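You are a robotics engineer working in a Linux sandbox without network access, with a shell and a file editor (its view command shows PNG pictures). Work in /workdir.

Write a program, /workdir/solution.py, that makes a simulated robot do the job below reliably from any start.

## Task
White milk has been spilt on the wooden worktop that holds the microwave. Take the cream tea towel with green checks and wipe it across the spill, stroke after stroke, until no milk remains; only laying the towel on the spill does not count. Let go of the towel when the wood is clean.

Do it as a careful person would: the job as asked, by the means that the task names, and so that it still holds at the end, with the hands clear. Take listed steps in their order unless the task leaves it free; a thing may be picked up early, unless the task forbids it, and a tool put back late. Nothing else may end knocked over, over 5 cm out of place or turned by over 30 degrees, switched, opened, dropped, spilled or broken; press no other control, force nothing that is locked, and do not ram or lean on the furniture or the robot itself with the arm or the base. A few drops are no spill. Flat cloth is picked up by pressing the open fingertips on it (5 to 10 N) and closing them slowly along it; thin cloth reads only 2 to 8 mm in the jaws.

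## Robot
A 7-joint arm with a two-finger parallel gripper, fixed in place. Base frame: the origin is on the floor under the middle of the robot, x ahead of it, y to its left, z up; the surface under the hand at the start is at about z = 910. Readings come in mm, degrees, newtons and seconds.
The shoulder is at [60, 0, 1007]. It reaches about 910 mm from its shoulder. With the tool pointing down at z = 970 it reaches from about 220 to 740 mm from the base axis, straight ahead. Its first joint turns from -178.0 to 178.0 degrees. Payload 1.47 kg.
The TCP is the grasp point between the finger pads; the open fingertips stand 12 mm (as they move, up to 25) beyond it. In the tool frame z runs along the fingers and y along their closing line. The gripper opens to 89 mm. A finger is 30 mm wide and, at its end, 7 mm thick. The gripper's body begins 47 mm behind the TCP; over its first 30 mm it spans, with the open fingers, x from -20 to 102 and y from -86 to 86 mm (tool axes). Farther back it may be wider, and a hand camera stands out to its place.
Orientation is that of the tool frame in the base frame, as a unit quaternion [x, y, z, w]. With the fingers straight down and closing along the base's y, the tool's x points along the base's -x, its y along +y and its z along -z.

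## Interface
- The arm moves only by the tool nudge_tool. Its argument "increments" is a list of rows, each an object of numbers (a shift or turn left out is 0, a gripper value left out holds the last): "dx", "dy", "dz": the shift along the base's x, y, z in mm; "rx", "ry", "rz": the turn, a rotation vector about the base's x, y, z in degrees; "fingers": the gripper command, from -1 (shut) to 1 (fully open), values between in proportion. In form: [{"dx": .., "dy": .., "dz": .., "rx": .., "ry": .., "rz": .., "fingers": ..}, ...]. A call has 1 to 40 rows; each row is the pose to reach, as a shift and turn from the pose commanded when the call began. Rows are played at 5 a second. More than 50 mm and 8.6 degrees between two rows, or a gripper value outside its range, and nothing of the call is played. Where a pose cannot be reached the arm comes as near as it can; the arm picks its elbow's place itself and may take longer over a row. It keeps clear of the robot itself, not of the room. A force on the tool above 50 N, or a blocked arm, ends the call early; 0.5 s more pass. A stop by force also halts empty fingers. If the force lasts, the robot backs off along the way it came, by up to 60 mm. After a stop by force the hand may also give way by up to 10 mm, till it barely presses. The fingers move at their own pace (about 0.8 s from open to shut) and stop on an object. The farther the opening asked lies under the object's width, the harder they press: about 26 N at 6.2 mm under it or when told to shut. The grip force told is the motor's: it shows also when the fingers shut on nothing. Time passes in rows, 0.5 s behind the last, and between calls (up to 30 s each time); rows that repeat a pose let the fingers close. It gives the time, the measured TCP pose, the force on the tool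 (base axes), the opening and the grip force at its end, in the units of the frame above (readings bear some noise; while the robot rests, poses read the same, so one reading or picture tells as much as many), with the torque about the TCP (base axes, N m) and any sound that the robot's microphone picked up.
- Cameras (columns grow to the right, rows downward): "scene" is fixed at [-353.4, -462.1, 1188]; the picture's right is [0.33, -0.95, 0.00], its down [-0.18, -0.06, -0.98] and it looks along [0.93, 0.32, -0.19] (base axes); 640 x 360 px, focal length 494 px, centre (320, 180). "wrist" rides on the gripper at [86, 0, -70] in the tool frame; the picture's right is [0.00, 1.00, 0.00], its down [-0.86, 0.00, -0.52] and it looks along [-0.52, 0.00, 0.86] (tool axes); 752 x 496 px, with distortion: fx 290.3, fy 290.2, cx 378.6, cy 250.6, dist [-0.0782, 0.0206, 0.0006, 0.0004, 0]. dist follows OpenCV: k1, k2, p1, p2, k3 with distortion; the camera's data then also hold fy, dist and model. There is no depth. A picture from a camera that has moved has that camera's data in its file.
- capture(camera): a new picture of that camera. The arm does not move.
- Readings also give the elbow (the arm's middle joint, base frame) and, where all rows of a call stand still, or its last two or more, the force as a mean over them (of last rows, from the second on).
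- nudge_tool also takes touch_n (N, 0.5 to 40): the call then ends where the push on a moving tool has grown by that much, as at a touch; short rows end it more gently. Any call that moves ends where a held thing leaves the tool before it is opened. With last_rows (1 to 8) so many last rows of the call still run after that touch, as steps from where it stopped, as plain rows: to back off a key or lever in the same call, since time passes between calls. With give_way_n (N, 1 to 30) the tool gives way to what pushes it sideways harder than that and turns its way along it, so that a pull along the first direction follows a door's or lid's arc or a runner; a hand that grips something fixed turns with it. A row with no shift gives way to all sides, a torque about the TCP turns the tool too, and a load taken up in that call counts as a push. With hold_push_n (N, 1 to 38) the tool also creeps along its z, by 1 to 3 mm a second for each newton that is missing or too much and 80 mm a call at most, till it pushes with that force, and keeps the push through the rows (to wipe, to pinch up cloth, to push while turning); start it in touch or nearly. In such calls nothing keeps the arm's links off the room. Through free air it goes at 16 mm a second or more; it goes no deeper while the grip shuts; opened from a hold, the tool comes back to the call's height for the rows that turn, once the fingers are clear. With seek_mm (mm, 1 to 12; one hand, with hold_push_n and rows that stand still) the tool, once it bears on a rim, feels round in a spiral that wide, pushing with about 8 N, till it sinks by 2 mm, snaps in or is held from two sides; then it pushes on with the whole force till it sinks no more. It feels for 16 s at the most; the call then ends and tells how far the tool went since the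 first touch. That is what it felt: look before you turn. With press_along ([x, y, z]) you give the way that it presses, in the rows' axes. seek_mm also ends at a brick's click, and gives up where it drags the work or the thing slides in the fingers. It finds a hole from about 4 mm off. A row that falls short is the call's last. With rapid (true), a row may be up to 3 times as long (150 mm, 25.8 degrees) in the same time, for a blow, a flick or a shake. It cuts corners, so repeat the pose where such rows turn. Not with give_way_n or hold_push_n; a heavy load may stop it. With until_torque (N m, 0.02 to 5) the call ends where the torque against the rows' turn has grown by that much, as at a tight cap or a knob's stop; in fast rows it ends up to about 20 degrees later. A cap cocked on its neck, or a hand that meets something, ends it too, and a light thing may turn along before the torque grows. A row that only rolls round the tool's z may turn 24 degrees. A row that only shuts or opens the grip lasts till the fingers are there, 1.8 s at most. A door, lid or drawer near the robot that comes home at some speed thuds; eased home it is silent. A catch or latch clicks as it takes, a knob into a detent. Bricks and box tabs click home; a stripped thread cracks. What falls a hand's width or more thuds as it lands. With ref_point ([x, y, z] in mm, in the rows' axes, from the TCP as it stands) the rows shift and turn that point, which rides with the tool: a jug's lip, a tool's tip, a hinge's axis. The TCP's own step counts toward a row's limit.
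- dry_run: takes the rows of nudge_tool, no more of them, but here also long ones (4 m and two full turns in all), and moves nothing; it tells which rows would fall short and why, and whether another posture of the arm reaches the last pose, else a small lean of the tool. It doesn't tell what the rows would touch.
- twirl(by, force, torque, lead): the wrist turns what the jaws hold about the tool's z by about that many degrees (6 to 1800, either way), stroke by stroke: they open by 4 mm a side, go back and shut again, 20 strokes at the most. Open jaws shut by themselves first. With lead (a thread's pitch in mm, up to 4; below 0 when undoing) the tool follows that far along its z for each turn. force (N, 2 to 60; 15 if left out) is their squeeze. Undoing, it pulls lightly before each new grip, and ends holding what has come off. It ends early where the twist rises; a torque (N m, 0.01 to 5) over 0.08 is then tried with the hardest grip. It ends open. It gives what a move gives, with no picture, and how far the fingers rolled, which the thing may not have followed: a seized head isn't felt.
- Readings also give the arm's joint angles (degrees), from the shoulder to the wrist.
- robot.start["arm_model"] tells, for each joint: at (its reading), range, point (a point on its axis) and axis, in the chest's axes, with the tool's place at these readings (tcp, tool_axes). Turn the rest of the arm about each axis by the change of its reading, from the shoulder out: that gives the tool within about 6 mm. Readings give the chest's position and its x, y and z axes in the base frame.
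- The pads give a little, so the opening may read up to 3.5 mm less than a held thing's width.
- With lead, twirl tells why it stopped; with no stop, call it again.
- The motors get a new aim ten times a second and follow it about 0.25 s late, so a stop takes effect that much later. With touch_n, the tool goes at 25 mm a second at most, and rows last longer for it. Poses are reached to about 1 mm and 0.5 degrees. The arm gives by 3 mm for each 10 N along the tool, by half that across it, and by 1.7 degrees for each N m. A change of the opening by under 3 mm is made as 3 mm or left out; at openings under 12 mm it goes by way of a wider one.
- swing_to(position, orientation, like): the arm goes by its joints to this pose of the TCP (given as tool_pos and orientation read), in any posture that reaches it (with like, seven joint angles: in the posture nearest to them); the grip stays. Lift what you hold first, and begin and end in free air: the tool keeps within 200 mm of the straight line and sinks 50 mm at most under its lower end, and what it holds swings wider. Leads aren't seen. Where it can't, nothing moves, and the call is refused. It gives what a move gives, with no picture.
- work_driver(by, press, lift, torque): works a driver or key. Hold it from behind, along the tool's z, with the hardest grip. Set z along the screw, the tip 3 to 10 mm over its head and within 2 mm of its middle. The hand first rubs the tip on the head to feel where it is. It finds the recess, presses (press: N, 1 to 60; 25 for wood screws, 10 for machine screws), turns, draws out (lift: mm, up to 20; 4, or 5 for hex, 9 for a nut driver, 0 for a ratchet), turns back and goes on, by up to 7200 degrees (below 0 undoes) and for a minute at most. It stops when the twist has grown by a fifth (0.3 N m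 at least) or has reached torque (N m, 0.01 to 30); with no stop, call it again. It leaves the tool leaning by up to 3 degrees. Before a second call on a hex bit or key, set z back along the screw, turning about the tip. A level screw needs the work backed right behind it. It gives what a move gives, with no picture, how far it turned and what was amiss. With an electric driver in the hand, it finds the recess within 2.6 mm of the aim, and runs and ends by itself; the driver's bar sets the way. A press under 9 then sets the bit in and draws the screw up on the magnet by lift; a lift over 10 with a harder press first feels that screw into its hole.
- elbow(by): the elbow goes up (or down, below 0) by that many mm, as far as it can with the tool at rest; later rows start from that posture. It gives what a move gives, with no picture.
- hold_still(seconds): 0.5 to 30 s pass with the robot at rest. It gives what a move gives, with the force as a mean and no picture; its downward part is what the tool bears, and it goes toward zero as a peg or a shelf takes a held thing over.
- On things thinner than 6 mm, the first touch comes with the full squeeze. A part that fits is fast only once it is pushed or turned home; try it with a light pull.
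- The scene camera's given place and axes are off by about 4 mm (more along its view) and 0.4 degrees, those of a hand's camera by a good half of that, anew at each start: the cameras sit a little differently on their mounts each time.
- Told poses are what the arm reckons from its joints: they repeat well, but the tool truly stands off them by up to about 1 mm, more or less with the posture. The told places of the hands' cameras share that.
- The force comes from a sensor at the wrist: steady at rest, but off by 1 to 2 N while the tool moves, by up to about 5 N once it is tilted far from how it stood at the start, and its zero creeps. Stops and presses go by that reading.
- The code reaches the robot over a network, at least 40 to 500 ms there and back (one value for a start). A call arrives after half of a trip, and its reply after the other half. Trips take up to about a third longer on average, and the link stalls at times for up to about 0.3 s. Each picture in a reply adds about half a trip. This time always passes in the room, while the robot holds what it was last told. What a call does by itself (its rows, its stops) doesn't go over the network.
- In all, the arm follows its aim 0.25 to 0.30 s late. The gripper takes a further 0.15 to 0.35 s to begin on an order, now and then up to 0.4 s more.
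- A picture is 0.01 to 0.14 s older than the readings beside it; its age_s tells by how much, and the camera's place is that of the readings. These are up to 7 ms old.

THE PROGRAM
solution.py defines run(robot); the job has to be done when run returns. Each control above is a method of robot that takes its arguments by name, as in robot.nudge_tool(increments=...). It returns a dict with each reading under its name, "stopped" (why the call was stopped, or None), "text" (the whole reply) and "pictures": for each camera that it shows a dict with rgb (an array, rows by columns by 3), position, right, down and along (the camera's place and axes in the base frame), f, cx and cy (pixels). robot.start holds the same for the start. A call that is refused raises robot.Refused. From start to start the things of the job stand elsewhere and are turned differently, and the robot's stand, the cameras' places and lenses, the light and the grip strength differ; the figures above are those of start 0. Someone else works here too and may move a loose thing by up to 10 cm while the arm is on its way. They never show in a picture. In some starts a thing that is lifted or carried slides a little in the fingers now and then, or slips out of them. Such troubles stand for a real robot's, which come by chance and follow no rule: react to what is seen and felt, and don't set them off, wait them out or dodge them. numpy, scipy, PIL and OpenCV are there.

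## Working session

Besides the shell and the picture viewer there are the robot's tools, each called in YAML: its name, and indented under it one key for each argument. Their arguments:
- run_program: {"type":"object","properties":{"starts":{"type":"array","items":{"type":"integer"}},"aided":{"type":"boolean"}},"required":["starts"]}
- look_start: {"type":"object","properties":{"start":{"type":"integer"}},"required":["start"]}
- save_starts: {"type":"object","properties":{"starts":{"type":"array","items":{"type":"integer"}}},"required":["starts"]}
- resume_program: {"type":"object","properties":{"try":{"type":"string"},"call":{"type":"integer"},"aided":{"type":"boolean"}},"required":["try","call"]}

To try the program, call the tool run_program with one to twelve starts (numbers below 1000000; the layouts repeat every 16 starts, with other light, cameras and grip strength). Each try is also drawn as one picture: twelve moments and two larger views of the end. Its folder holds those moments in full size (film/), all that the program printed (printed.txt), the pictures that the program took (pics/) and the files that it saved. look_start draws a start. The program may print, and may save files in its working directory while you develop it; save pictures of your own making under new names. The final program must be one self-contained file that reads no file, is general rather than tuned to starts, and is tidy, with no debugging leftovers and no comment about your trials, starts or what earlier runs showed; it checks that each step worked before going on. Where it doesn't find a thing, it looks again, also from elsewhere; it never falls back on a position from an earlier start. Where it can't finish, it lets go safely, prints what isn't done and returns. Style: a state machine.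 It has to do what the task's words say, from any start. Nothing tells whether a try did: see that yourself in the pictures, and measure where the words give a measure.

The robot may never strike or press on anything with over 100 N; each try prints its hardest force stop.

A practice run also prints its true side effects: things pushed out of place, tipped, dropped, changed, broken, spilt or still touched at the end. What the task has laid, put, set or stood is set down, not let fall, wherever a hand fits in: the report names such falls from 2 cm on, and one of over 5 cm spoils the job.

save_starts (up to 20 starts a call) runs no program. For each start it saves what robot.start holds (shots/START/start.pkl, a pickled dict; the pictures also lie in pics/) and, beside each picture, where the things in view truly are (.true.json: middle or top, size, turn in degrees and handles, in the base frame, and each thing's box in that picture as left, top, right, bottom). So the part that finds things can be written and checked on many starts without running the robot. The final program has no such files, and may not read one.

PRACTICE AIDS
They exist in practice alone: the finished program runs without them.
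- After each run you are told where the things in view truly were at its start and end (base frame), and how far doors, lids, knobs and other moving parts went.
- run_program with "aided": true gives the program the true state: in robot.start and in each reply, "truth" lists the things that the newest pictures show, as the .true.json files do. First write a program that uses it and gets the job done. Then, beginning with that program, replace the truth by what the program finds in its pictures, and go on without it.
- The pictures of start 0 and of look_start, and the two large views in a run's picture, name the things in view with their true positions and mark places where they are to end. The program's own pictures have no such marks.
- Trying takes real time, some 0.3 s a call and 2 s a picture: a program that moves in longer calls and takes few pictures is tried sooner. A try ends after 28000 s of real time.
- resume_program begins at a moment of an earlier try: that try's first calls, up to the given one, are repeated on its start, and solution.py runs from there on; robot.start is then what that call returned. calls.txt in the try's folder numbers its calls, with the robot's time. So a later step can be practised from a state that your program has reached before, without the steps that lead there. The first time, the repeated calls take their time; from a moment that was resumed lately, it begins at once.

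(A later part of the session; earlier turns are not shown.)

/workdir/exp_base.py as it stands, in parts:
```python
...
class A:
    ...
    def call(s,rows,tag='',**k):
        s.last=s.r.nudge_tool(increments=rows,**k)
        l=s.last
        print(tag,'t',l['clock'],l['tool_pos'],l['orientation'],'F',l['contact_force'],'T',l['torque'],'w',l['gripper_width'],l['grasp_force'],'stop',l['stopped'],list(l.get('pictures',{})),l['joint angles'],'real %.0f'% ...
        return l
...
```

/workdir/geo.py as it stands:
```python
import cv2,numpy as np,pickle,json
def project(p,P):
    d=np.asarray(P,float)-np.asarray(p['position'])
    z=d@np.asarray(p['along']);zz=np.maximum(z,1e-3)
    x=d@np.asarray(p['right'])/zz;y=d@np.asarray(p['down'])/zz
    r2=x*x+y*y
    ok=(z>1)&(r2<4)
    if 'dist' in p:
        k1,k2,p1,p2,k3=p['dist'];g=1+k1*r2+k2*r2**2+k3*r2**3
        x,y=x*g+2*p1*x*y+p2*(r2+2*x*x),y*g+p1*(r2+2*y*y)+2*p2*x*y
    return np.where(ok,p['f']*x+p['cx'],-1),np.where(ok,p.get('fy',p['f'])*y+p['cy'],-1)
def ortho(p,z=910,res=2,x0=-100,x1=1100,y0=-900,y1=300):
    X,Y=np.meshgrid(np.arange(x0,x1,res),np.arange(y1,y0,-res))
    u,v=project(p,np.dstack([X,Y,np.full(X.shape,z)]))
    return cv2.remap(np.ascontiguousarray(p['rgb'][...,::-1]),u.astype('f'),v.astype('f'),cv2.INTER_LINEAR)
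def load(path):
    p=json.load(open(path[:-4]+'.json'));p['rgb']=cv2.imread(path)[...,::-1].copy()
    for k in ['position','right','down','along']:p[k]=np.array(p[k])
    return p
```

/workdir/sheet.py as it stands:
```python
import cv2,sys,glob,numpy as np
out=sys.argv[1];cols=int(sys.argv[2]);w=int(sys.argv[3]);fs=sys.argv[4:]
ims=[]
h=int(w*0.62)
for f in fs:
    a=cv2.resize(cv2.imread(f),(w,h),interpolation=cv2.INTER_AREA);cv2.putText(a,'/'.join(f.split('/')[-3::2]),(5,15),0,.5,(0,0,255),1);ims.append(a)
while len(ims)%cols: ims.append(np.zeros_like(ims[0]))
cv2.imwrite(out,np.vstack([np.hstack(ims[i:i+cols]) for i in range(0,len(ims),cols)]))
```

save_starts:
  starts: [36,37,38,39,40,41,42,43,44,45,46,47,48,49,50,51,52,53,54,55]

```text
shots/36: start.pkl, pics/000_scene.true.json, pics/000_wrist.true.json
shots/37: start.pkl, pics/000_scene.true.json, pics/000_wrist.true.json
shots/38: start.pkl, pics/000_scene.true.json, pics/000_wrist.true.json
shots/39: start.pkl, pics/000_scene.true.json, pics/000_wrist.true.json
shots/40: start.pkl, pics/000_scene.true.json, pics/000_wrist.true.json
shots/41: start.pkl, pics/000_scene.true.json, pics/000_wrist.true.json
shots/42: start.pkl, pics/000_scene.true.json, pics/000_wrist.true.json
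shots/43: start.pkl, pics/000_scene.true.json, pics/000_wrist.true.json
shots/44: start.pkl, pics/000_scene.true.json, pics/000_wrist.true.json
shots/45: start.pkl, pics/000_scene.true.json, pics/000_wrist.true.json
shots/46: start.pkl, pics/000_scene.true.json, pics/000_wrist.true.json
shots/47: start.pkl, pics/000_scene.true.json, pics/000_wrist.true.json
shots/48: start.pkl, pics/000_scene.true.json, pics/000_wrist.true.json
shots/49: start.pkl, pics/000_scene.true.json, pics/000_wrist.true.json
shots/50: start.pkl, pics/000_scene.true.json, pics/000_wrist.true.json
shots/51: start.pkl, pics/000_scene.true.json, pics/000_wrist.true.json
shots/52: start.pkl, pics/000_scene.true.json, pics/000_wrist.true.json
shots/53: start.pkl, pics/000_scene.true.json, pics/000_wrist.true.json
shots/54: start.pkl, pics/000_scene.true.json, pics/000_wrist.true.json
shots/55: start.pkl, pics/000_scene.true.json, pics/000_wrist.true.json
```

```bash
cd /workdir; python3 sheet.py v/s.png 8 240 $(for i in $(seq 16 55); do echo shots/$i/pics/000_wrist.png; done); python3 sheet.py v/t.png 6 320 $(for i in 1 4 5 8 11; do ls runs/005_start$i/pics/*wrist.png | tail -6; done)
```

```text
(no output)
```

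View /workdir/v/s.png

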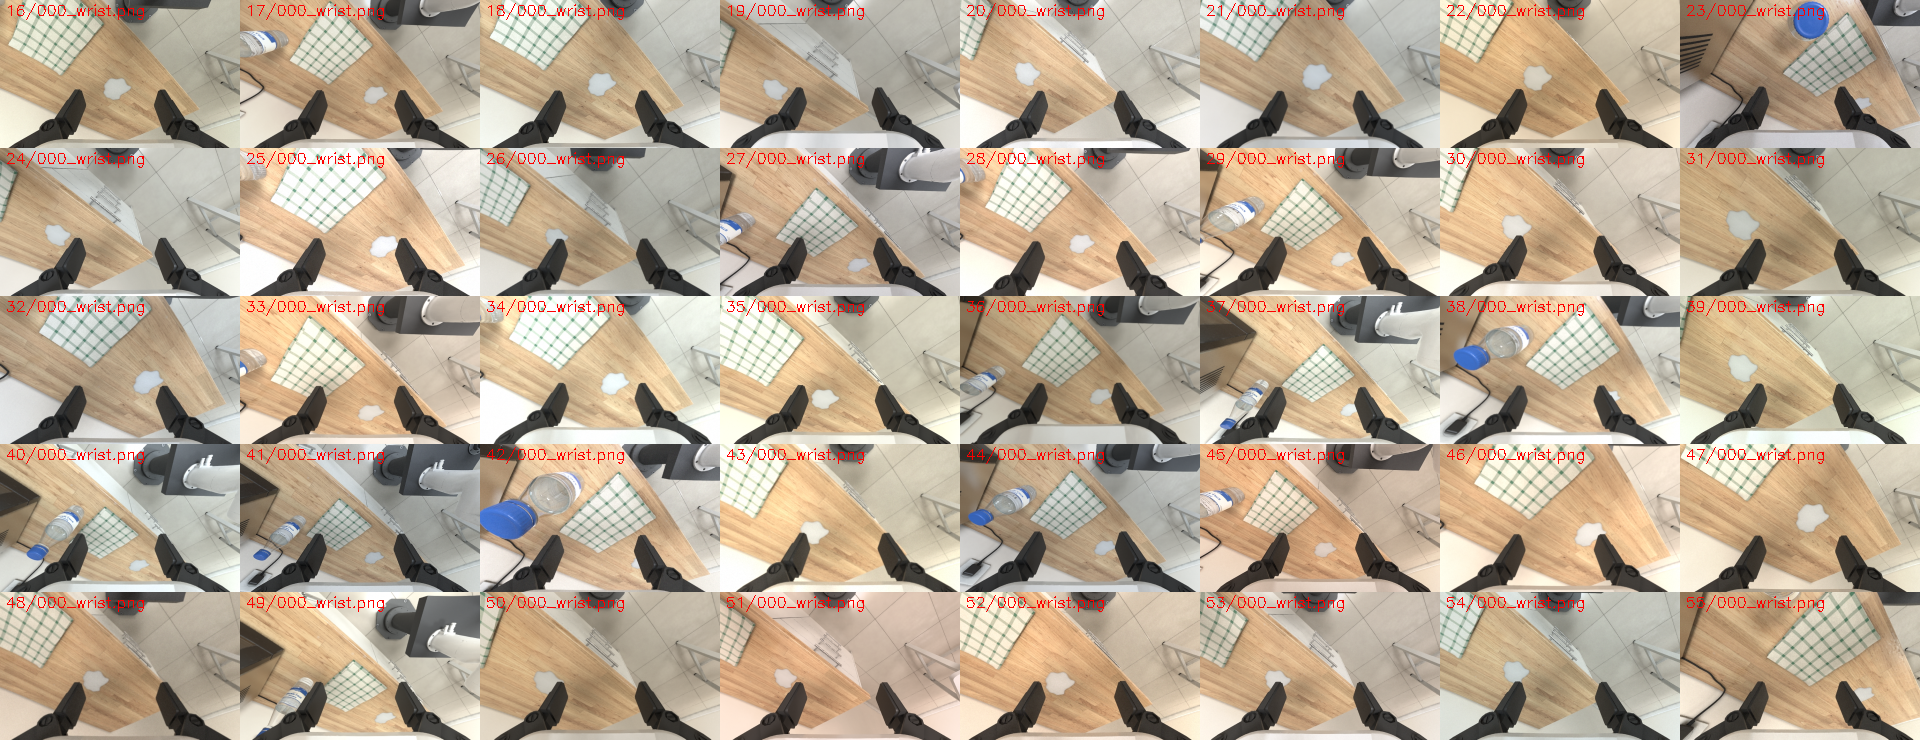

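View /workdir/v/t.png

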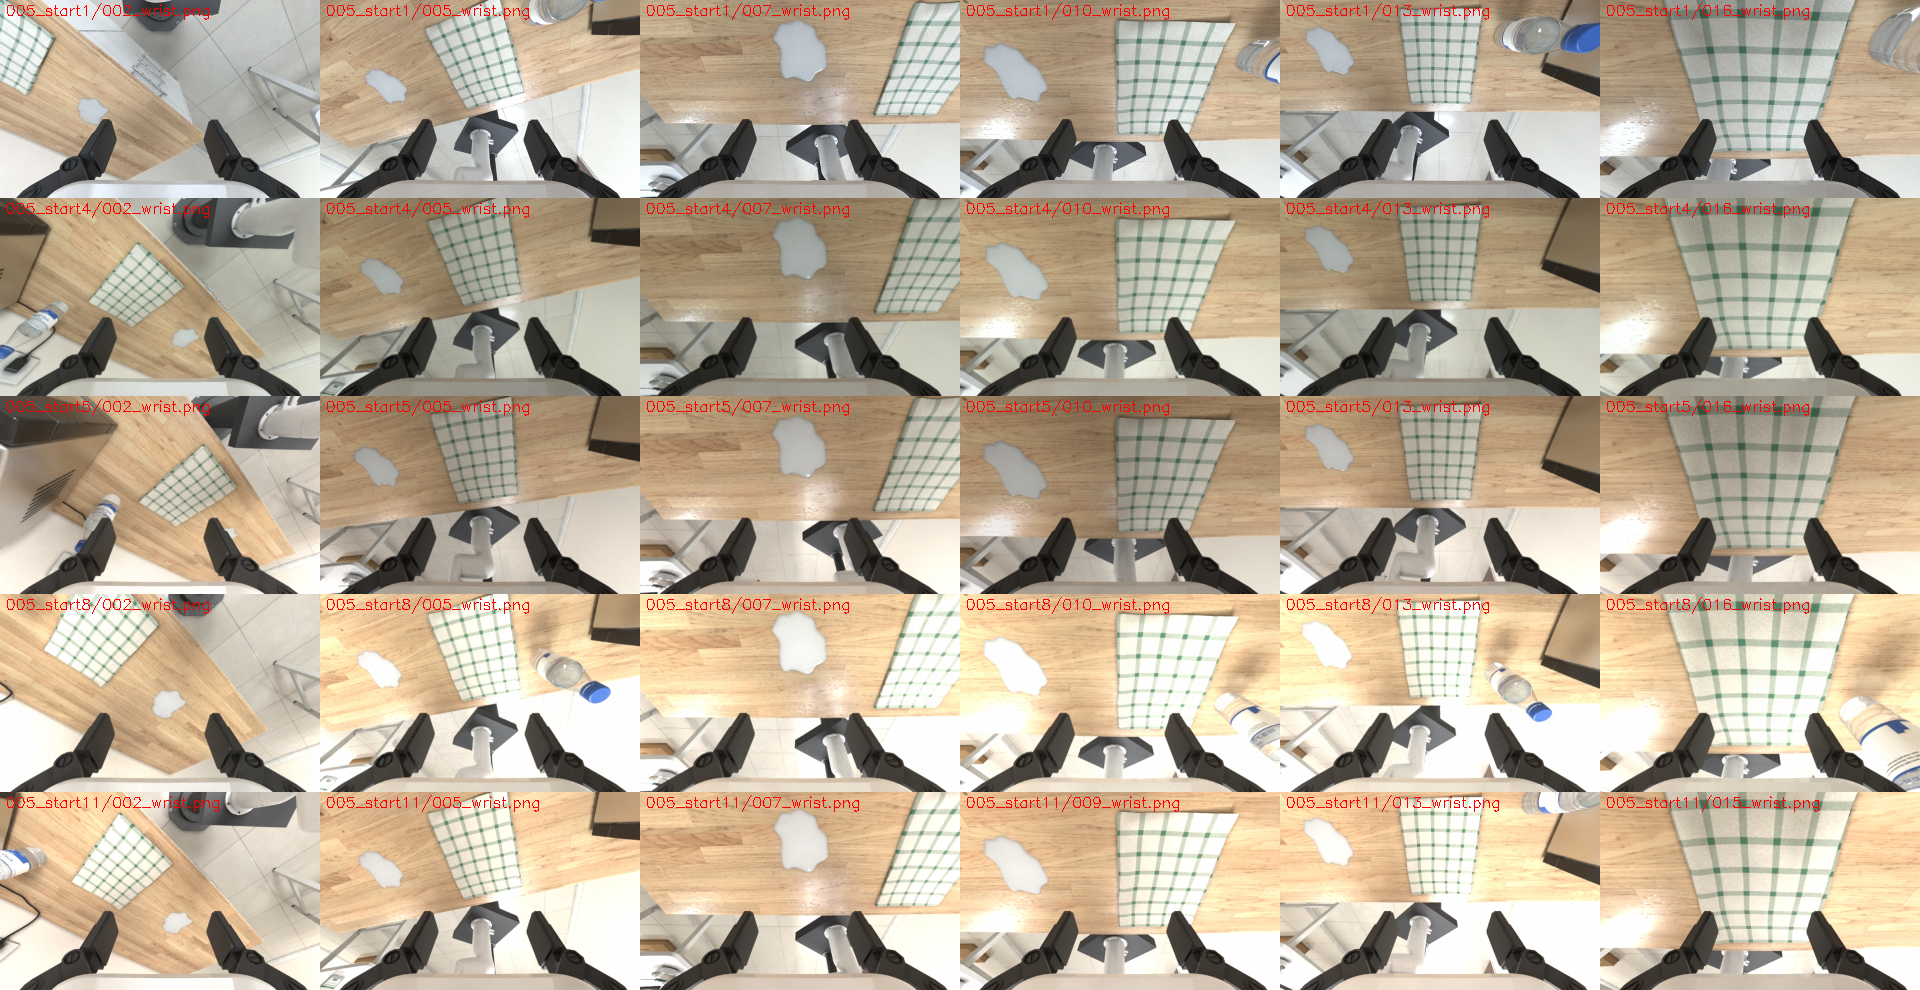

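```bash
cd /workdir; python3 -c "
from geo import *
u=np.array([1,1])/2**.5; v=np.array([1,-1])/2**.5
C={}
for i in range(16):
    C[i]=np.array(json.load(open(f'shots/{i}/pics/000_scene.true.json'))['things'][0]['centre'][:2])
out=[]
for i in range(56):
    d=pickle.load(open(f'shots/{i}/start.pkl','rb'));c=C[i%16]
    T={t['name']:t for k in ['scene','wrist'] for t in json.load(open(f'shots/{i}/pics/000_{k}.true.json'))['things']}
    p=np.array(d['tool_pos']);b=T.get('lid')
    assert np.abs(np.array(T['tea towel']['centre'][:2])-c).max()<2
    out.append('%d:(%d,%d,%d)%s'%(i,(p[:2]-c)@u,(p[:2]-c)@v,p[2],'b(%d,%d)'%((b['centre'][:2]-c)@u,(b['centre'][:2]-c)@v) if b else ''))
print(' '.join(out))
# shelf from start 7 scene: bracket foot on the wall, shelf front corner
def ray(p,x,y): return p['along']+p['right']*(x-p['cx'])/p['f']+p['down']*(y-p['cy'])/p['f']
p=pickle.load(open('shots/7/start.pkl','rb'))['pictures']['scene'];c=C[7]
k=360/496
for n,(x,y) in dict(near_bracket=(311,110),far_bracket=(528,112),far_top=(528,48),mw_top=(577,165)).items():
    r=ray(p,x*k,y*k);t=((435 if n!='mw_top' else -16)-(p['position'][:2]-c)@v)/(r[:2]@v);P=p['position']+t*r;print(n,(P[:2]-c)@u,P[2])
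    if n=='far_top': z=P[2]
for x,y in [(640,42),(470,0)]:
    r=ray(p,x*k,y*k);P=p['position']+r*(z-p['position'][2])/r[2];print('shelf front',(P[:2]-c)@u,(P[:2]-c)@v,z)
"
```

```text
0:(13,41,1122)b(-165,14) 1:(366,-288,1195) 2:(91,-24,1130)b(-166,96) 3:(215,-213,1145) 4:(-16,-143,1114)b(-166,255) 5:(-151,-21,1138)b(-164,211) 6:(199,-86,1178)b(-166,51) 7:(277,-158,1130) 8:(163,-77,1193)b(-166,-44) 9:(-51,-239,1202)b(-165,82) 10:(-151,-129,1118)b(-165,-32) 11:(55,-133,1165)b(-222,140) 12:(99,-169,1177)b(-165,33) 13:(-89,-188,1124)b(-165,43) 14:(247,-27,1205)b(-165,-19) 15:(0,-74,1112)b(-166,74) 16:(196,-111,1160)b(-166,13) 17:(75,-97,1195)b(-165,84) 18:(195,-79,1164)b(-166,96) 19:(393,-322,1155) 20:(402,-227,1199) 21:(247,-62,1159) 22:(295,-130,1164) 23:(-109,32,1140)b(-165,-33) 24:(391,-300,1161) 25:(101,-40,1112)b(-165,82) 26:(317,-289,1200) 27:(-19,-161,1132)b(-221,140) 28:(140,-138,1175)b(-165,33) 29:(-15,-139,1157)b(-165,43) 30:(355,-178,1134) 31:(399,-173,1107) 32:(119,1,1148)b(-165,14) 33:(58,-157,1099)b(-165,84) 34:(146,-52,1153)b(-165,97) 35:(201,-184,1112) 36:(16,-105,1189)b(-166,255) 37:(-104,-131,1183)b(-164,211) 38:(-53,0,1150)b(-166,51) 39:(414,-195,1149) 40:(-93,-219,1160)b(-166,-44) 41:(-62,-221,1203)b(-165,82) 42:(-82,-52,1112)b(-165,-32) 43:(278,-169,1138) 44:(-28,-111,1197)b(-165,33) 45:(64,-189,1177)b(-165,43) 46:(114,0,1123)b(-165,-19) 47:(216,-5,1147)b(-166,73) 48:(259,-192,1172) 49:(-126,-201,1133)b(-165,84) 50:(352,-225,1108) 51:(369,-317,1207) 52:(252,-153,1128) 53:(321,-243,1164) 54:(350,-220,1179) 55:(-42,45,1107)b(-165,-33)
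near_bracket -88.06232170378621 1265.2028460718054
far_bracket -750.1340875727866 1290.6950480549317
far_top -745.5330444012541 1444.8763665293664
mw_top -250.87350820260673 1170.5051896879575
shelf front -847.8333318105446 190.80460017793706 1444.8763665293664
shelf front -246.64922911583653 198.08952596837875 1444.8763665293664
```

```bash
cd /workdir; cat > solution.py <<'E'
"""Wipe spilt milk off a wooden worktop with the green-checked tea towel.

The job is a state machine (class Job). Pictures are redrawn as maps of the
worktop's plane, on which wood, towel and milk are told apart by colour.
Lengths are in mm, angles in degrees and forces in N, all in the base frame.
"""
from collections import Counter
from dataclasses import dataclass
from enum import Enum, auto

import cv2
import numpy as np
from scipy import ndimage
from scipy.spatial.transform import Rotation

# Heights of the TCP.
WORKTOP_Z = 910.0
TRAVEL_Z = WORKTOP_Z + 280      # clear of what stands on the worktop
VIEW_Z = WORKTOP_Z + 170        # for a close look at the wood
HOVER_Z = WORKTOP_Z + 70        # from here the hand goes down by touch
LOWEST_Z = WORKTOP_Z - 10

# The arm and its hand.
SHOULDER = np.array([60.0, 0.0, 1007.0])
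ARM_LENGTH = 632.0              # shoulder to wrist, the elbow still bent
WRIST_ABOVE, WRIST_BEHIND = 247.0, 76.0
HAND_BACK, HAND_FRONT, HAND_SIDE = 60.0, 105.0, 86.0
FINGERTIPS = np.array([[0.0, -45.0, 12.0], [0.0, 45.0, 12.0]])
OPEN, SHUT = 1.0, -1.0
CLOTH_WIDTH = 1.5               # shut jaws that read less are empty

# The work.
TOUCH_N, PINCH_N, WIPE_N = 4.0, 7.0, 6.0
FREE_STEP, WIPE_STEP, CARRY_STEP, TOUCH_STEP, TURN_STEP = 40.0, 32.0, 22.0, 4.0, 7.5
LANES = (0.6, -0.6, 0.0, 0.6, -0.6, 0.0)    # in half widths of the spill
OVERRUN = 85.0                  # a stroke ends this far beyond the milk
STAND_OFF = 165.0               # from the milk's edge to the lifted towel
SAFE_GAP = 60.0                 # wanted between the hand and other things
MAX_GRASPS, MAX_ROUNDS = 8, 5


class Failure(Exception):
    """A step that cannot be made to work."""


def unit(vector):
    return vector / max(np.linalg.norm(vector), 1e-9)


def turned(vector, degrees):
    c, s = np.cos(np.radians(degrees)), np.sin(np.radians(degrees))
    return np.array([c * vector[0] - s * vector[1], s * vector[0] + c * vector[1]])


# ------------------------------------------------------------------ seeing

def project(picture, points):
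    """Columns and rows of base-frame points; -1 for those far out of view."""
    rays = points - np.asarray(picture["position"])
    depth = np.maximum(rays @ picture["along"], 1e-3)
    x, y = rays @ picture["right"] / depth, rays @ picture["down"] / depth
    r2 = x * x + y * y
    k1, k2, p1, p2, k3 = picture.get("dist", np.zeros(5))
    gain = 1 + r2 * (k1 + r2 * (k2 + r2 * k3))
    xd = x * gain + 2 * p1 * x * y + p2 * (r2 + 2 * x * x)
    yd = y * gain + 2 * p2 * x * y + p1 * (r2 + 2 * y * y)
    col = picture["f"] * xd + picture["cx"]
    row = picture.get("fy", picture["f"]) * yd + picture["cy"]
    return [np.where(r2 < 4, a, -1).astype(np.float32) for a in (col, row)]


def parts(mask):
    """The ten largest connected parts of a mask, the largest first."""
    labels, _ = ndimage.label(mask)
    sizes = np.bincount(labels.ravel())[1:]
    return [labels == i + 1 for i in np.argsort(-sizes)[:10]]


@dataclass
class Patch:
    """Something flat on the worktop; whole if all of its outline was in view."""
    points: np.ndarray
    whole: bool
    warmth: float

    @property
    def centre(self):
        return self.points.mean(axis=0)

    def span(self, direction):
        """How far it reaches from its centre, against and along a direction."""
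        along = (self.points - self.centre) @ direction
        return along.min(), along.max()

    def distance(self, point):
        return np.linalg.norm(self.points - point, axis=1).min()


class TopView:
    """A picture redrawn as a square map of the worktop's plane."""

    def __init__(self, picture, centre=(0.0, 0.0), half=870.0, cell=3.0):
        self.cell = cell
        self.corner = np.asarray(centre) - half
        axis = np.arange(0.0, 2 * half, cell)
        self.xy = self.corner + np.stack(np.meshgrid(axis, axis, indexing="ij"), axis=-1)
        col, row = project(picture, np.dstack([self.xy, np.full(self.xy.shape[:2], WORKTOP_Z)]))

        def redraw(layer):
            return cv2.remap(layer.astype(np.float32), col, row, cv2.INTER_LINEAR)

        rgb = cv2.GaussianBlur(np.asarray(picture["rgb"], np.float32), (0, 0), 0.8) + 1
        light = rgb.mean(axis=2)
        lit = light > 0.45 * np.median(light)
        warmth = (rgb[..., 0] - rgb[..., 2]) / (rgb[..., 0] + rgb[..., 2])
        grey_level, wood_level = self._two_levels(warmth[lit])
        split = (grey_level + wood_level) / 2
        balanced = rgb / np.median(rgb[lit & (warmth <= split)], axis=0)
        red, green, blue = np.moveaxis(balanced, 2, 0)

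        self.contrast = wood_level - grey_level
        self.seen = redraw(~self._own_hand(picture, lit)) > 0.99
        self.light, self.warmth = redraw(light), redraw(warmth)
        self.green = redraw((1 - np.maximum(red, blue) / green) * (light > 35)) * self.seen
        bright = self.seen & (redraw(lit) > 0.5)
        self.wood = bright & (self.warmth > split)
        self.pale = bright & ~self.wood
        self.towel_mask = self._checked_cloth()

    @staticmethod
    def _two_levels(warmth):
        """Typical warmth of grey things and of wood, whatever the colour cast."""
        values = np.clip(warmth[::7], -0.15, 0.45)
        low, high = np.percentile(values, [5, 90])
        for _ in range(6):
            split = (low + high) / 2
            low, high = np.median(values[values <= split]), np.median(values[values >= split])
        return low, high

    @staticmethod
    def _own_hand(picture, lit):
        """The dark fingers and the gripper's body at the foot of a wrist picture."""
        hand = np.zeros(lit.shape, bool)
        if picture["camera"] == "wrist":
            fingers, body = int(0.58 * len(lit)), int(0.88 * len(lit))
            hand[fingers:] = ~lit[fingers:]
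            hand[body:] = True
        return ndimage.binary_dilation(hand, iterations=4)

    def distance(self, mask):
        """Each cell's distance from a mask."""
        return cv2.distanceTransform((~mask).astype(np.uint8), cv2.DIST_L2, 5).clip(0, 1e4) * self.cell

    def grow(self, mask, by):
        return self.distance(mask) <= by

    def shrink(self, mask, by):
        return ~self.grow(~mask, by)

    def area(self, mask):
        return mask.sum() * self.cell ** 2

    def cells(self, points):
        """Index of the cells under these points."""
        index = np.rint((points - self.corner) / self.cell).astype(int)
        return tuple(np.moveaxis(np.clip(index, 0, len(self.xy) - 1), -1, 0))

    def mask_of(self, patch):
        mask = np.zeros_like(self.seen)
        mask[self.cells(patch.points)] = True
        return mask

    def _patch(self, mask):
        rim = self.grow(mask, 12) & ~mask
        return Patch(self.xy[mask], self.seen[rim].mean() > 0.93, np.median(self.warmth[mask]))

    def _checked_cloth(self):
        """The largest pale area that is crossed by green stripes and borders on wood."""
        stripes = self.green > 0.05
        checked = ndimage.binary_fill_holes(self.shrink(self.grow(stripes, 36), 36))
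        for part in parts(self.grow(self.shrink(checked, 9), 9)):
            cloth = part | (self.grow(part, 25) & self.pale)
            rim = self.grow(cloth, 15) & ~cloth
            if (self.area(part) > 2500 and self.area(part & (self.green > 0.13)) > 40
                    and self.wood[part].mean() < 0.4 and self.wood[rim].mean() > 0.15):
                return parts(cloth)[0]
        return np.zeros_like(self.seen)

    def towel(self):
        return self._patch(self.towel_mask) if self.towel_mask.any() else None

    def puddles(self):
        """Even, pale areas with wood all round. Unlike glare, they have a sharp edge."""
        cloth = self.grow(self.towel_mask, 9)
        found = []
        for part in parts(self.grow(self.shrink(self.pale & ~cloth, 6), 6)):
            core = self.shrink(part, 6)
            inside = self.shrink(part, 3) & ~self.shrink(part, 12)
            outside = self.grow(part, 12) & ~self.grow(part, 3) & self.seen & ~cloth
            if not (600 < self.area(part) < 80000 and core.any() and outside.any()):
                continue
            step = np.median(self.warmth[outside]) - np.median(self.warmth[inside])
            dim, usual, bright = np.percentile(self.light[core], [10, 50, 90])
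            if (self.wood[outside].mean() > 0.85 and step > 0.6 * self.contrast
                    and bright - dim < 0.2 * usual):
                found.append(self._patch(part))
        return found

    def clearance(self, spill):
        """Each cell's distance from all that is not wood, towel or milk."""
        flat = self.wood | self.grow(self.towel_mask | self.mask_of(spill), 15)
        return self.distance(self.shrink(self.seen & ~flat, 6)) - 6


class MilkCheck:
    """A close look at where the spill was: what is in view, and what is still milky."""

    def __init__(self, picture, spill):
        half = np.abs(spill.points - spill.centre).max() + 110
        view = self.view = TopView(picture, spill.centre, half, cell=1.0)
        bare = view.seen & ~view.grow(view.green > 0.07, 30)
        from_spill = view.distance(view.mask_of(spill))
        self.in_view = bare[from_spill < 3].mean() > 0.98
        self.milk = np.zeros_like(bare)
        if bare.any():
            wood = np.percentile(view.warmth[bare], 60)
            milky = view.warmth < wood - 0.45 * (wood - spill.warmth)
            self.milk = milky & bare & (from_spill < 25)

    def confirm(self, other):
        """Keep what a look from elsewhere shows too: glare moves, milk stays."""
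        self.milk &= self.view.grow(other.milk, 5)

    @property
    def area(self):
        return self.view.area(self.milk)

    @property
    def clean(self):
        return self.area < 4


# ------------------------------------------------------------------ moving

def within_reach(point, z):
    """The nearest place that the tool reaches at this height, pointing down."""
    limit = WRIST_BEHIND + np.sqrt(ARM_LENGTH ** 2 - (z + WRIST_ABOVE - SHOULDER[2]) ** 2)
    out = point - SHOULDER[:2]
    return SHOULDER[:2] + unit(out) * np.clip(np.linalg.norm(out), 220.0, limit)


class Arm:
    """Moves with the tool pointing down. Its heading is the way the camera stands out."""

    def __init__(self, robot):
        self.robot = robot
        self.reading = robot.start

    @property
    def position(self):
        return np.array(self.reading["tool_pos"], float)

    @property
    def xy(self):
        return self.position[:2]

    @property
    def rotation(self):
        return Rotation.from_quat(self.reading["orientation"])

    @property
    def is_open(self):
        return self.reading["gripper_width"] > 75

    @property
    def holds_cloth(self):
        return CLOTH_WIDTH < self.reading["gripper_width"] < 45

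    def picture(self, camera):
        return dict(self.robot.capture(camera=camera)["pictures"][camera], camera=camera)

    def _play(self, rows, **options):
        self.reading = self.robot.nudge_tool(increments=rows, **options)
        return not self.reading["stopped"]

    def _turn_to(self, heading):
        """Rotation vector to a heading, the way round that the last joint allows."""
        now = self.rotation.apply([1, 0, 0])
        turn = np.degrees(np.arctan2(heading[1], heading[0]) - np.arctan2(now[1], now[0]))
        wrist = self.reading["joint angles"][6]
        return np.array([0.0, 0.0, wrist + (turn - wrist + 180) % 360 - 180])

    def _line(self, target, turn, step):
        change = np.concatenate([target - self.position, turn])
        count = int(max(np.linalg.norm(change[:3]) / step, np.linalg.norm(turn) / TURN_STEP)) + 1
        names = ("dx", "dy", "dz", "rx", "ry", "rz")
        return [dict(zip(names, (change * i / count).tolist())) for i in range(1, min(count, 40) + 1)]

    def move(self, xy, z, heading=None, step=FREE_STEP):
        """Go in a straight line; tells whether the tool got there."""
        target = np.append(within_reach(xy, z), z)
        for _ in range(4):
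            turn = np.zeros(3) if heading is None else self._turn_to(heading)
            if np.linalg.norm(target - self.position) < 5 and np.linalg.norm(turn) < 3:
                return True
            if not self._play(self._line(target, turn, step)):
                return False
        return np.linalg.norm(target - self.position) < 15

    def go(self, xy, z, heading=None):
        """A move through free air, which has to succeed."""
        if not self.move(xy, z, heading):
            raise Failure(f"the arm did not get through ({self.reading['stopped'] or 'out of reach'})")

    def rise(self):
        if self.position[2] < TRAVEL_Z - 5:
            self.go(self.xy, TRAVEL_Z)

    def travel(self, xy, z, heading):
        """Up, across and down."""
        self.rise()
        self.go(xy, TRAVEL_Z, heading)
        self.go(xy, z)

    def touch_down(self):
        """Sink till the tool bears on something; tells whether it does."""
        rows = self._line(np.append(self.xy, LOWEST_Z), np.zeros(3), TOUCH_STEP)
        return not self._play(rows, touch_n=TOUCH_N)

    def pinch(self):
        """Close slowly while pressing the fingertips on the cloth."""
        closing = [{"fingers": value} for value in np.linspace(OPEN, SHUT, 8)[1:].tolist()]
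        self._play([{}, {}] + closing + [{}], hold_push_n=PINCH_N)

    def open(self):
        self._play([{"fingers": OPEN}, {}])

    def rub(self, xy):
        """Slide to a place while pressing down; tells whether the cloth came along."""
        z = self.position[2]
        rows = self._line(np.append(within_reach(xy, z), z), np.zeros(3), WIPE_STEP)
        return self._play(rows, hold_push_n=WIPE_N) and self.holds_cloth

    def behind_fingertips(self, picture):
        """The places on the worktop's plane that the open fingertips hide in a picture."""
        eye = np.asarray(picture["position"])
        rays = self.position + self.rotation.apply(FINGERTIPS) - eye
        return [(eye + ray * (WORKTOP_Z - eye[2]) / ray[2])[:2] for ray in rays]


# ----------------------------------------------------------------- the job

class State(Enum):
    FIND_SPILL = auto()
    FIND_TOWEL = auto()
    APPROACH = auto()
    GRASP = auto()
    WIPE = auto()
    INSPECT = auto()
    PUT_DOWN = auto()
    VERIFY = auto()
    REGRIP = auto()
    DONE = auto()


class Job:
    """Each state is the method of that name; it checks its step and returns the next state."""

    def __init__(self, robot):
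        self.arm = Arm(robot)
        self.start_way = unit(self.arm.xy - SHOULDER[:2])
        self.visits = Counter()
        self.spill = self.spill_view = None
        self.towel = self.towel_view = None
        self.along = None       # way of the strokes, from the towel to the spill
        self.across = None      # the hand's heading: the jaws close along the strokes
        self.home = None        # where the towel was taken up
        self.strokes = []       # ends of the strokes still to be made
        self.rounds = 0
        self.clean = False

    def run(self):
        state = State.FIND_SPILL
        try:
            while state is not State.DONE:
                print(f"{self.arm.reading['clock']:6.1f} s  {state.name}")
                self.visits[state] += 1
                state = getattr(self, state.name.lower())()
            print("Done: the wood is clean and the towel is let go.")
        except (Failure, self.arm.robot.Refused) as trouble:
            self.give_up(trouble)

    # -- states

    def find_spill(self):
        """Find the milk, and take its outline from straight above."""
        for view in self.search():
            for hint in view.puddles()[:2]:
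                out = unit(hint.centre - SHOULDER[:2])
                if np.linalg.norm(within_reach(hint.centre, HOVER_Z) - hint.centre) > 80:
                    continue
                self.arm.travel(hint.centre - 40 * out, TRAVEL_Z, out)
                above = TopView(self.arm.picture("wrist"))
                for puddle in above.puddles():
                    if puddle.whole and puddle.distance(hint.centre) < 40:
                        self.spill, self.spill_view = puddle, above
                        print(f"milk at {puddle.centre.round()}")
                        return State.FIND_TOWEL
        raise Failure("no spill was found")

    def find_towel(self):
        """Find the towel and bring the hand over its middle."""
        if self.visits[State.FIND_TOWEL] > MAX_GRASPS:
            raise Failure("the towel could not be kept in the hand")
        for view in self.search():
            towel = view.towel()
            for _ in range(4):
                if towel is None:
                    break
                if self.home is None:
                    self.choose_stroke_way(towel.centre)
                aim = towel.centre
                self.arm.travel(aim + 20 * self.across, TRAVEL_Z, self.across)
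                above = TopView(self.arm.picture("wrist"))
                towel = above.towel()
                if towel is not None and np.linalg.norm(towel.centre - aim) < 25:
                    self.towel, self.towel_view = towel, above
                    print(f"towel at {towel.centre.round()}")
                    return State.APPROACH
        raise Failure("the towel was not found")

    def approach(self):
        """Come down over the towel, and make sure that it still lies there."""
        spot = self.grasp_spot()
        self.arm.travel(spot, HOVER_Z, self.across)
        view = TopView(self.arm.picture("wrist"))
        expected = view.mask_of(self.towel) & view.seen
        overlap = (expected & view.towel_mask).sum() / max((expected | view.towel_mask).sum(), 1)
        if overlap < 0.55:
            print("the towel is not where it was seen")
            return State.FIND_TOWEL
        return State.GRASP

    def grasp(self):
        if not self.arm.touch_down():
            raise Failure("no worktop was felt under the towel")
        self.arm.pinch()
        print(f"the jaws read {self.arm.reading['gripper_width']} mm")
        if not self.arm.holds_cloth:
            return State.REGRIP
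        if self.home is None:
            self.home = self.arm.xy
            self.plan_round(self.spill.centre)
        return State.WIPE

    def wipe(self):
        while self.strokes:
            if not self.arm.rub(self.strokes[0]):
                return State.REGRIP
            self.strokes.pop(0)
        return State.INSPECT

    def inspect(self):
        """Draw the towel aside and raise it till the camera sees the wiped wood."""
        aside = self.spill.centre + (self.spill.span(self.along)[0] - STAND_OFF) * self.along
        if not self.arm.rub(aside):
            return State.REGRIP
        for z in (VIEW_Z, VIEW_Z + 60):
            if not (self.arm.move(aside, z, step=CARRY_STEP) and self.arm.holds_cloth):
                return State.REGRIP
            check = MilkCheck(self.arm.picture("wrist"), self.spill)
            if check.in_view and check.clean:
                break
        print(f"{check.area:.0f} mm2 look milky")
        if check.clean or self.rounds >= MAX_ROUNDS - 2:
            return State.PUT_DOWN
        self.plan_round(check.view.xy[check.milk].mean(axis=0))
        return State.WIPE if self.lay_towel(aside + 90 * self.along) else State.REGRIP

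    def put_down(self):
        self.lay_towel(self.home)
        self.let_go()
        return State.VERIFY

    def verify(self):
        """With the hand empty, look at the wood from straight above."""
        checks = []
        for shift in (0, -70, 70):
            self.arm.travel(self.spill.centre + shift * self.along - 20 * self.across, VIEW_Z, self.across)
            check = MilkCheck(self.arm.picture("wrist"), self.spill)
            if check.in_view:
                for earlier in checks:
                    check.confirm(earlier)
                checks.append(check)
                if check.clean:
                    self.clean = True
                    self.arm.rise()
                    return State.DONE
        print(f"{checks[-1].area:.0f} mm2 of milk remain" if checks else "the towel hides the wood")
        if self.rounds >= MAX_ROUNDS:
            raise Failure("wiping did not take up all of the milk")
        self.plan_round(checks[-1].view.xy[checks[-1].milk].mean(axis=0) if checks else self.spill.centre)
        return State.FIND_TOWEL

    def regrip(self):
        print(f"the hold on the towel is lost ({self.arm.reading['stopped'] or 'the jaws are empty'})")
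        self.let_go()
        return State.FIND_TOWEL if self.strokes or self.home is None else State.VERIFY

    # -- steps that the states share

    def search(self):
        """Views of the worktop: from where the hand is, then from an arc round the robot."""
        self.arm.rise()
        yield TopView(self.arm.picture("wrist"))
        yield TopView(self.arm.picture("scene"))
        for swing in (0, -35, -70, 35, 70):
            out = turned(self.start_way, swing)
            self.arm.travel(SHOULDER[:2] + 380 * out, TRAVEL_Z + 60, out)
            yield TopView(self.arm.picture("wrist"))
            yield TopView(self.arm.picture("scene"))

    def choose_stroke_way(self, towel_centre):
        self.along = unit(self.spill.centre - towel_centre)
        self.across = turned(self.along, 90)
        if self.across @ (towel_centre - SHOULDER[:2]) < 0:
            self.across = -self.across

    def grasp_spot(self):
        """The place nearest the towel's middle that leaves the hand room."""
        view = self.towel_view
        depth = view.distance(~view.towel_mask)
        spots = view.xy[depth >= min(60.0, 0.8 * depth.max())]
        outline = np.array([HAND_SIDE * self.along, -HAND_SIDE * self.along,
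                            HAND_FRONT * self.across, -HAND_BACK * self.across])
        gap = view.clearance(self.spill)[view.cells(spots[:, None] + outline)].min(axis=1)
        off_centre = np.linalg.norm(spots - self.towel.centre, axis=1)
        return spots[np.argmax(np.minimum(gap, SAFE_GAP) - 0.5 * off_centre)]

    def plan_round(self, middle):
        """Strokes to and fro over the whole spill, in lanes on either side of a point."""
        view, centre = self.spill_view, self.spill.centre
        room = view.clearance(self.spill)
        near, far = self.spill.span(self.along)
        left, right = self.spill.span(self.across)

        def stroke_end(lane, edge):
            for overrun in np.linspace(OVERRUN, 0, 9):
                end = centre + lane * self.across + (edge + np.sign(edge) * overrun) * self.along
                if room[view.cells(end)] > HAND_FRONT:
                    break
            return end

        self.strokes = []
        for share in LANES:
            lane = np.clip((middle - centre) @ self.across + share * (right - left) / 2, left, right)
            self.strokes += [stroke_end(lane, far), stroke_end(lane, near)]
        self.rounds += 1

    def lay_towel(self, xy):
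        """Lower the hanging towel on a slant, so that it lies down behind the hand."""
        return (self.arm.move(xy, HOVER_Z, step=CARRY_STEP) and self.arm.touch_down()
                and self.arm.holds_cloth)

    def let_go(self):
        """Open, rise, and see that the towel has not come along on a finger."""
        spot = self.arm.xy
        for _ in range(3):
            self.arm.move(self.arm.xy, self.arm.position[2] + 7)
            self.arm.open()
            self.arm.rise()
            picture = self.arm.picture("wrist")
            towel = TopView(picture).towel()
            clings = towel is not None and min(map(towel.distance, self.arm.behind_fingertips(picture))) < 40
            if self.arm.is_open and not clings:
                return
            self.arm.move(spot, HOVER_Z - 25, step=CARRY_STEP)
            self.arm.move(spot + 70 * self.along, HOVER_Z, step=CARRY_STEP)
        raise Failure("the towel does not come off the fingers")

    def give_up(self, trouble):
        """Set down what is held, clear the worktop and tell what is left undone."""
        left = "the hand may not be clear" if self.clean else "the milk is not known to be wiped up"
        print(f"Not done: {left}, because {trouble}.")
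        try:
            if self.arm.holds_cloth:
                self.arm.move(self.arm.xy, min(self.arm.position[2], HOVER_Z), step=CARRY_STEP)
            self.arm.open()
            self.arm.rise()
        except (Failure, self.arm.robot.Refused) as more:
            print(f"The hand could not be drawn back: {more}.")


def run(robot):
    Job(robot).run()
E
cat > test_see.py <<'E'
import solution as S,numpy as np,pickle,json,glob,time,sys
from geo import load
C={i:np.array(json.load(open(f'shots/{i}/pics/000_scene.true.json'))['things'][0]['centre'][:2]) for i in range(16)}
def rep(p,c):
    v=S.TopView(p);t=v.towel();ps=v.puddles()
    return ('T%d%s'%(np.linalg.norm(t.centre-c),'w' if t.whole else '') if t else 'T-')+' '+','.join('M%d%s'%(np.linalg.norm(q.centre-c-[247,197]),'w' if q.whole else '') for q in ps)
if __name__=='__main__':
    t0=time.time()
    for i in range(56):
        d=pickle.load(open(f'shots/{i}/start.pkl','rb'))
        print(i,' | '.join(rep(dict(d['pictures'][k],camera=k),C[i%16]) for k in ['wrist','scene']),end='\n' if i%3==2 else '   ;   ')
    print((time.time()-t0)/112)
    for r in sorted(glob.glob('runs/005*')):
        i=int(r.split('start')[1])
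        print(i,' | '.join(rep(dict(load(f),camera='wrist'),C[i%16]) for f in sorted(glob.glob(r+'/pics/*wrist.png'))[1:]))
E
python3 test_see.py
```

```text
0 T10 M617,M457,M26,M657 | T- M20w,M467   ;   1 T- M501,M258,M515,M3 | T- M4w   ;   2 T11 M584,M7,M420 | T- M40w
3 T- M547,M6 | T- M27w   ;   4 T16 M599,M4w,M393,M246 | T- M16w   ;   5 T2w M506,M40 | T95w M6
6 T16 M584,M2w,M416,M420w | T- M12w   ;   7 T- M536,M5 | T- M325w,M5w   ;   8 T9 M552,M4w,M420w | T- M5w
9 T- M9w | T- M12w   ;   10 T- M26,M638 | T- M25,M491w   ;   11 T- M589,M0w,M633,M409 | T94w M20
12 T3w M559,M3w,M409w | T- M6w   ;   13 T- M8,M591 | T- M8,M578   ;   14 T61 M4w,M410w,M250 | T- M586,M11w
15 T6w M601,M16,M633 | T- M20,M479w   ;   16 T13 M586,M2w,M415w,M418 | T- M15w,M443   ;   17 T2w M568,M6w,M442,M416w | T- M543,M11w
18 T20 M565,M3w,M426w | T- M10w   ;   19 T- M4w | T- M8w,M616   ;   20 T- M495,M10w,M493 | T- M13
21 T- M556,M4w | T- M33w   ;   22 T- M545,M2w,M463 | T- M10w   ;   23 T6w M485,M476,M488,M36 | T- M30w
24 T- M464,M4w,M511 | T- M11w   ;   25 T11 M542,M4,M483,M409w,M414 | T- M26,M493w   ;   26 T- M524,M505,M14 | T- M20
27 T15 M602,M4w,M634,M246,M395 | T59w M26   ;   28 T- M558,M6w | T- M15w   ;   29 T9 M3w,M574 | T- M18
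30 T74 M496,M9,M478 | T- M0w   ;   31 T- M486,M5w,M490 | T- M15w   ;   32 T24 M4w,M442,M416w | T- M15w
33 T11 M566,M5w,M413w | T65w M531,M5   ;   34 T14 M573,M3w,M477,M404,M410w | T- M22w   ;   35 T- M305,M531,M1w | T- M346w,M14w
36 T1w M588,M436,M12 | T28w M426w,M20w   ;   37 T5w M15,M465 | T- M10   ;   38 T7w M469,M622,M625w,M656,M43 | T- M10w
39 T- M460,M1w,M477 | T81w M2   ;   40 T- M3w | T- M18   ;   41 T- M5w,M561,M435 | T47w M24,M480w,M417w
42 T6w M616,M58 | T- M18w   ;   43 T- M521,M277,M11,M469 | T4w M420w,M26   ;   44 T15w M447,M11,M582 | T- M6
45 T8 M565,M0w | T- M538,M2w   ;   46 T27 M608,M6,M439,M416w | T- M6w   ;   47 T66 M575,M4w,M437 | T- M24
48 T- M566,M4w,M479 | T- M13w   ;   49 T- M11 | T- M26,M502w   ;   50 T- M469,M8,M484 | T- M13w
51 T- M485,M3 | T105w M15   ;   52 T- M547,M288,M3w | T- M29w   ;   53 T- M511,M16,M481 | T14w M12w
54 T- M517,M493,M6 | T- M15   ;   55 T5 M641,M679,M464,M28,M479 | T- M9w   ;   0.11238140293530055
1 T- M506,M515,M3 | T11w M3w | T30 M3w | T11 M727,M2w,M469w | T10w M2w | T7 M686,M469
10 T- M493,M28 | T9w M5w | T25 M3w | T8 M3w,M425 | T10w M4w | T8 
11 T5w M585,M0w,M420,M633,M410w | T9w M3w | T26 M2w | T- M727,M3w | T6w M2w | T7 M685
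13 T- M1w,M580,M439 | T8w M3w | T26 M1w | T5 M728,M4w,M428 | T8w M3w | T8 M691,M474
15 T3w M466,M595,M4,M634 | T11w M4w | T24 M3w | T5 M733,M5w,M476w,M427 | T10w M4w | T6 M689,M475
2 T6 M1w,M425 | T10w M2w | T25 M3w,M432 | T5 M730,M3w,M478,M425 | T6w M2w | T9 M685,M474
3 T4w M555,M5w,M422w | T10w M4w | T24  | T2 M744,M4w,M486 | T10w M4w | T13 M701,M489,M483
4 T5w M593,M4w,M447 | T6w M3w | T23 M2w | T6 M730,M4w,M425 | T7w M4w | T8 M682
5 T1w M514,M40 | T9w M3w | T26  | T11 M725,M2w | T9w M3w | T8 M685
6 T13 M2w,M416,M472,M420w | T7w M7w | T25 M4w | T7 M729,M5w,M426 | T5w M7w | T10 M692
8 T9 M552,M5w,M419w | T10w M4w | T25 M3w | T7 M3w,M426 | T9w M4w | T9 M171,M469,M479
9 T- M9w | T7w M4w | T24 M4w,M448w | T5 M737,M4w,M483w | T6w M4w | T10 M689,M464,M480
```

```bash
cd /workdir; cat > show.py <<'E'
import solution as S,numpy as np,cv2,sys
from geo import load
def draw(f):
    v=S.TopView(dict(load(f),camera='wrist' if 'wrist' in f else 'scene'))
    o=np.dstack([v.light*v.seen*.7]*3)
    o[v.wood]=o[v.wood]*[.5,.8,1.2];o[v.towel_mask]=[200,200,0];o[v.green>.05]=[0,160,0];o[v.green>.13]=[0,255,0]
    for q in v.puddles(): o[v.mask_of(q)]=[255,0,255]
    o=np.ascontiguousarray(np.rot90(o[230:,:400]).clip(0,255).astype('u1'));cv2.putText(o,f,(0,10),0,.35,(0,0,255))
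    return o
ims=[draw(f) for f in sys.argv[1:]]
while len(ims)%4: ims.append(ims[0]*0)
cv2.imwrite('v/s.png',np.vstack([np.hstack(ims[i:i+4]) for i in range(0,len(ims),4)]))
E
python3 show.py shots/{0,9,11}/pics/000_wrist.png shots/{0,7,10}/pics/000_scene.png runs/005_start5/pics/007_wrist.png runs/005_start11/pics/009_wrist.png
```

```text
(no output)
```

View /workdir/v/s.png

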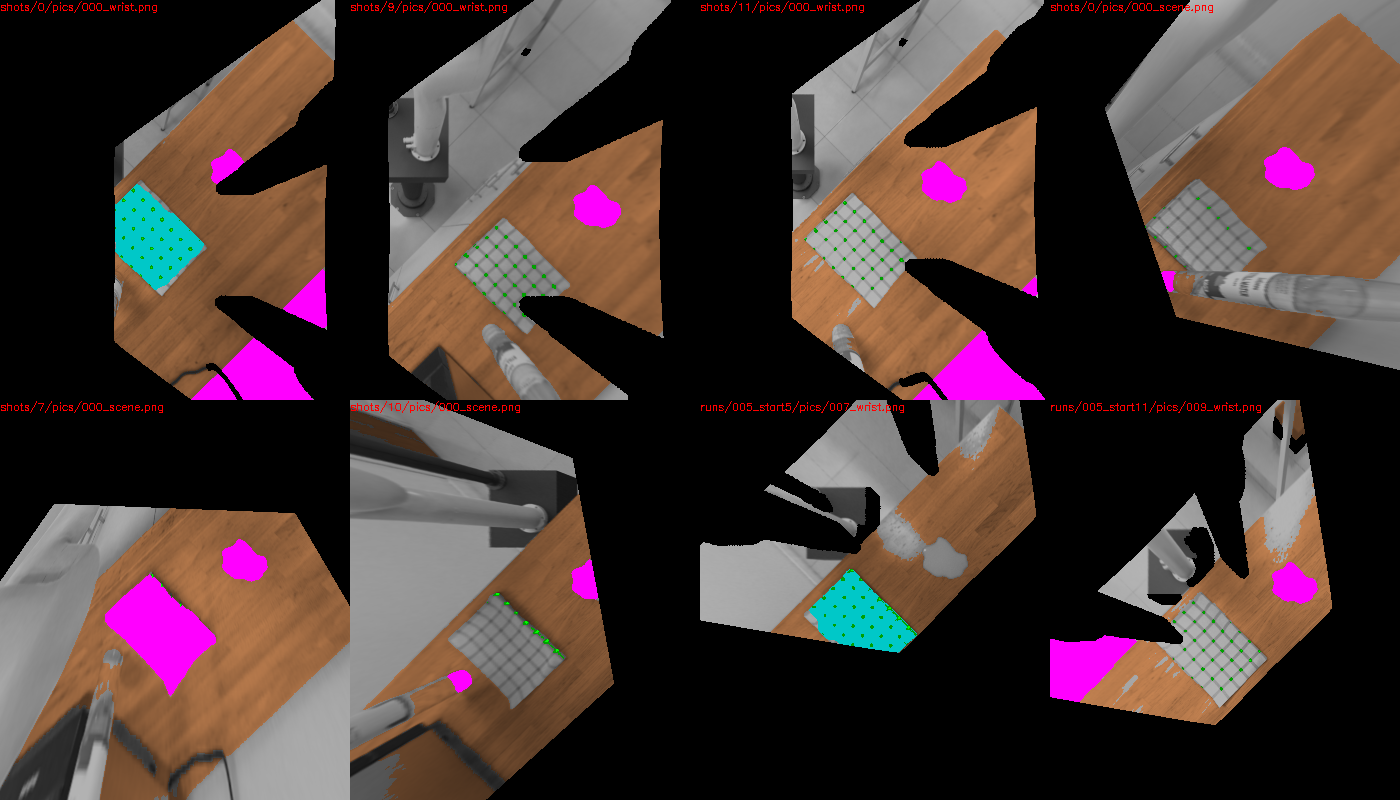

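```bash
cd /workdir; cat > g.py <<'E'
import cv2,numpy as np,sys
rows=[]
for f in sys.argv[1:]:
    b=cv2.imread(f);rgb=cv2.GaussianBlur(b[...,::-1].astype('f'),(0,0),.8)
    L=np.log(rgb+20);w=L[...,0]-L[...,2]
    import solution as S
    light=rgb.mean(2);lit=light>.45*np.median(light);wa=(rgb[...,0]-rgb[...,2])/(rgb[...,0]+rgb[...,2]+2)
    lo,hi=S.TopView._two_levels(wa[lit]);pale=lit&(wa<(lo+hi)/2)
    g=L[...,1]-.7*L[...,0]-.3*L[...,2];g-=np.median(g[pale])
    o=np.dstack([light*.4]*3);o[g>.02]=[120,0,0];o[g>.035]=[0,140,0];o[g>.06]=[0,255,0];o[g>.12]=[0,0,255]
    rows.append(cv2.resize(o.astype('u1'),(470,300),interpolation=cv2.INTER_AREA))
cv2.imwrite('v/s.png',np.vstack([np.hstack(rows[i:i+4]) for i in range(0,len(rows),4)]))
E
python3 g.py shots/{0,9,11,7,25,23,40,51}/pics/000_wrist.png shots/{0,7,10,1,14,8}/pics/000_scene.png runs/005_start8/pics/013_wrist.png runs/004_start7/pics/038_wrist.png
```

```text
(no output)
```

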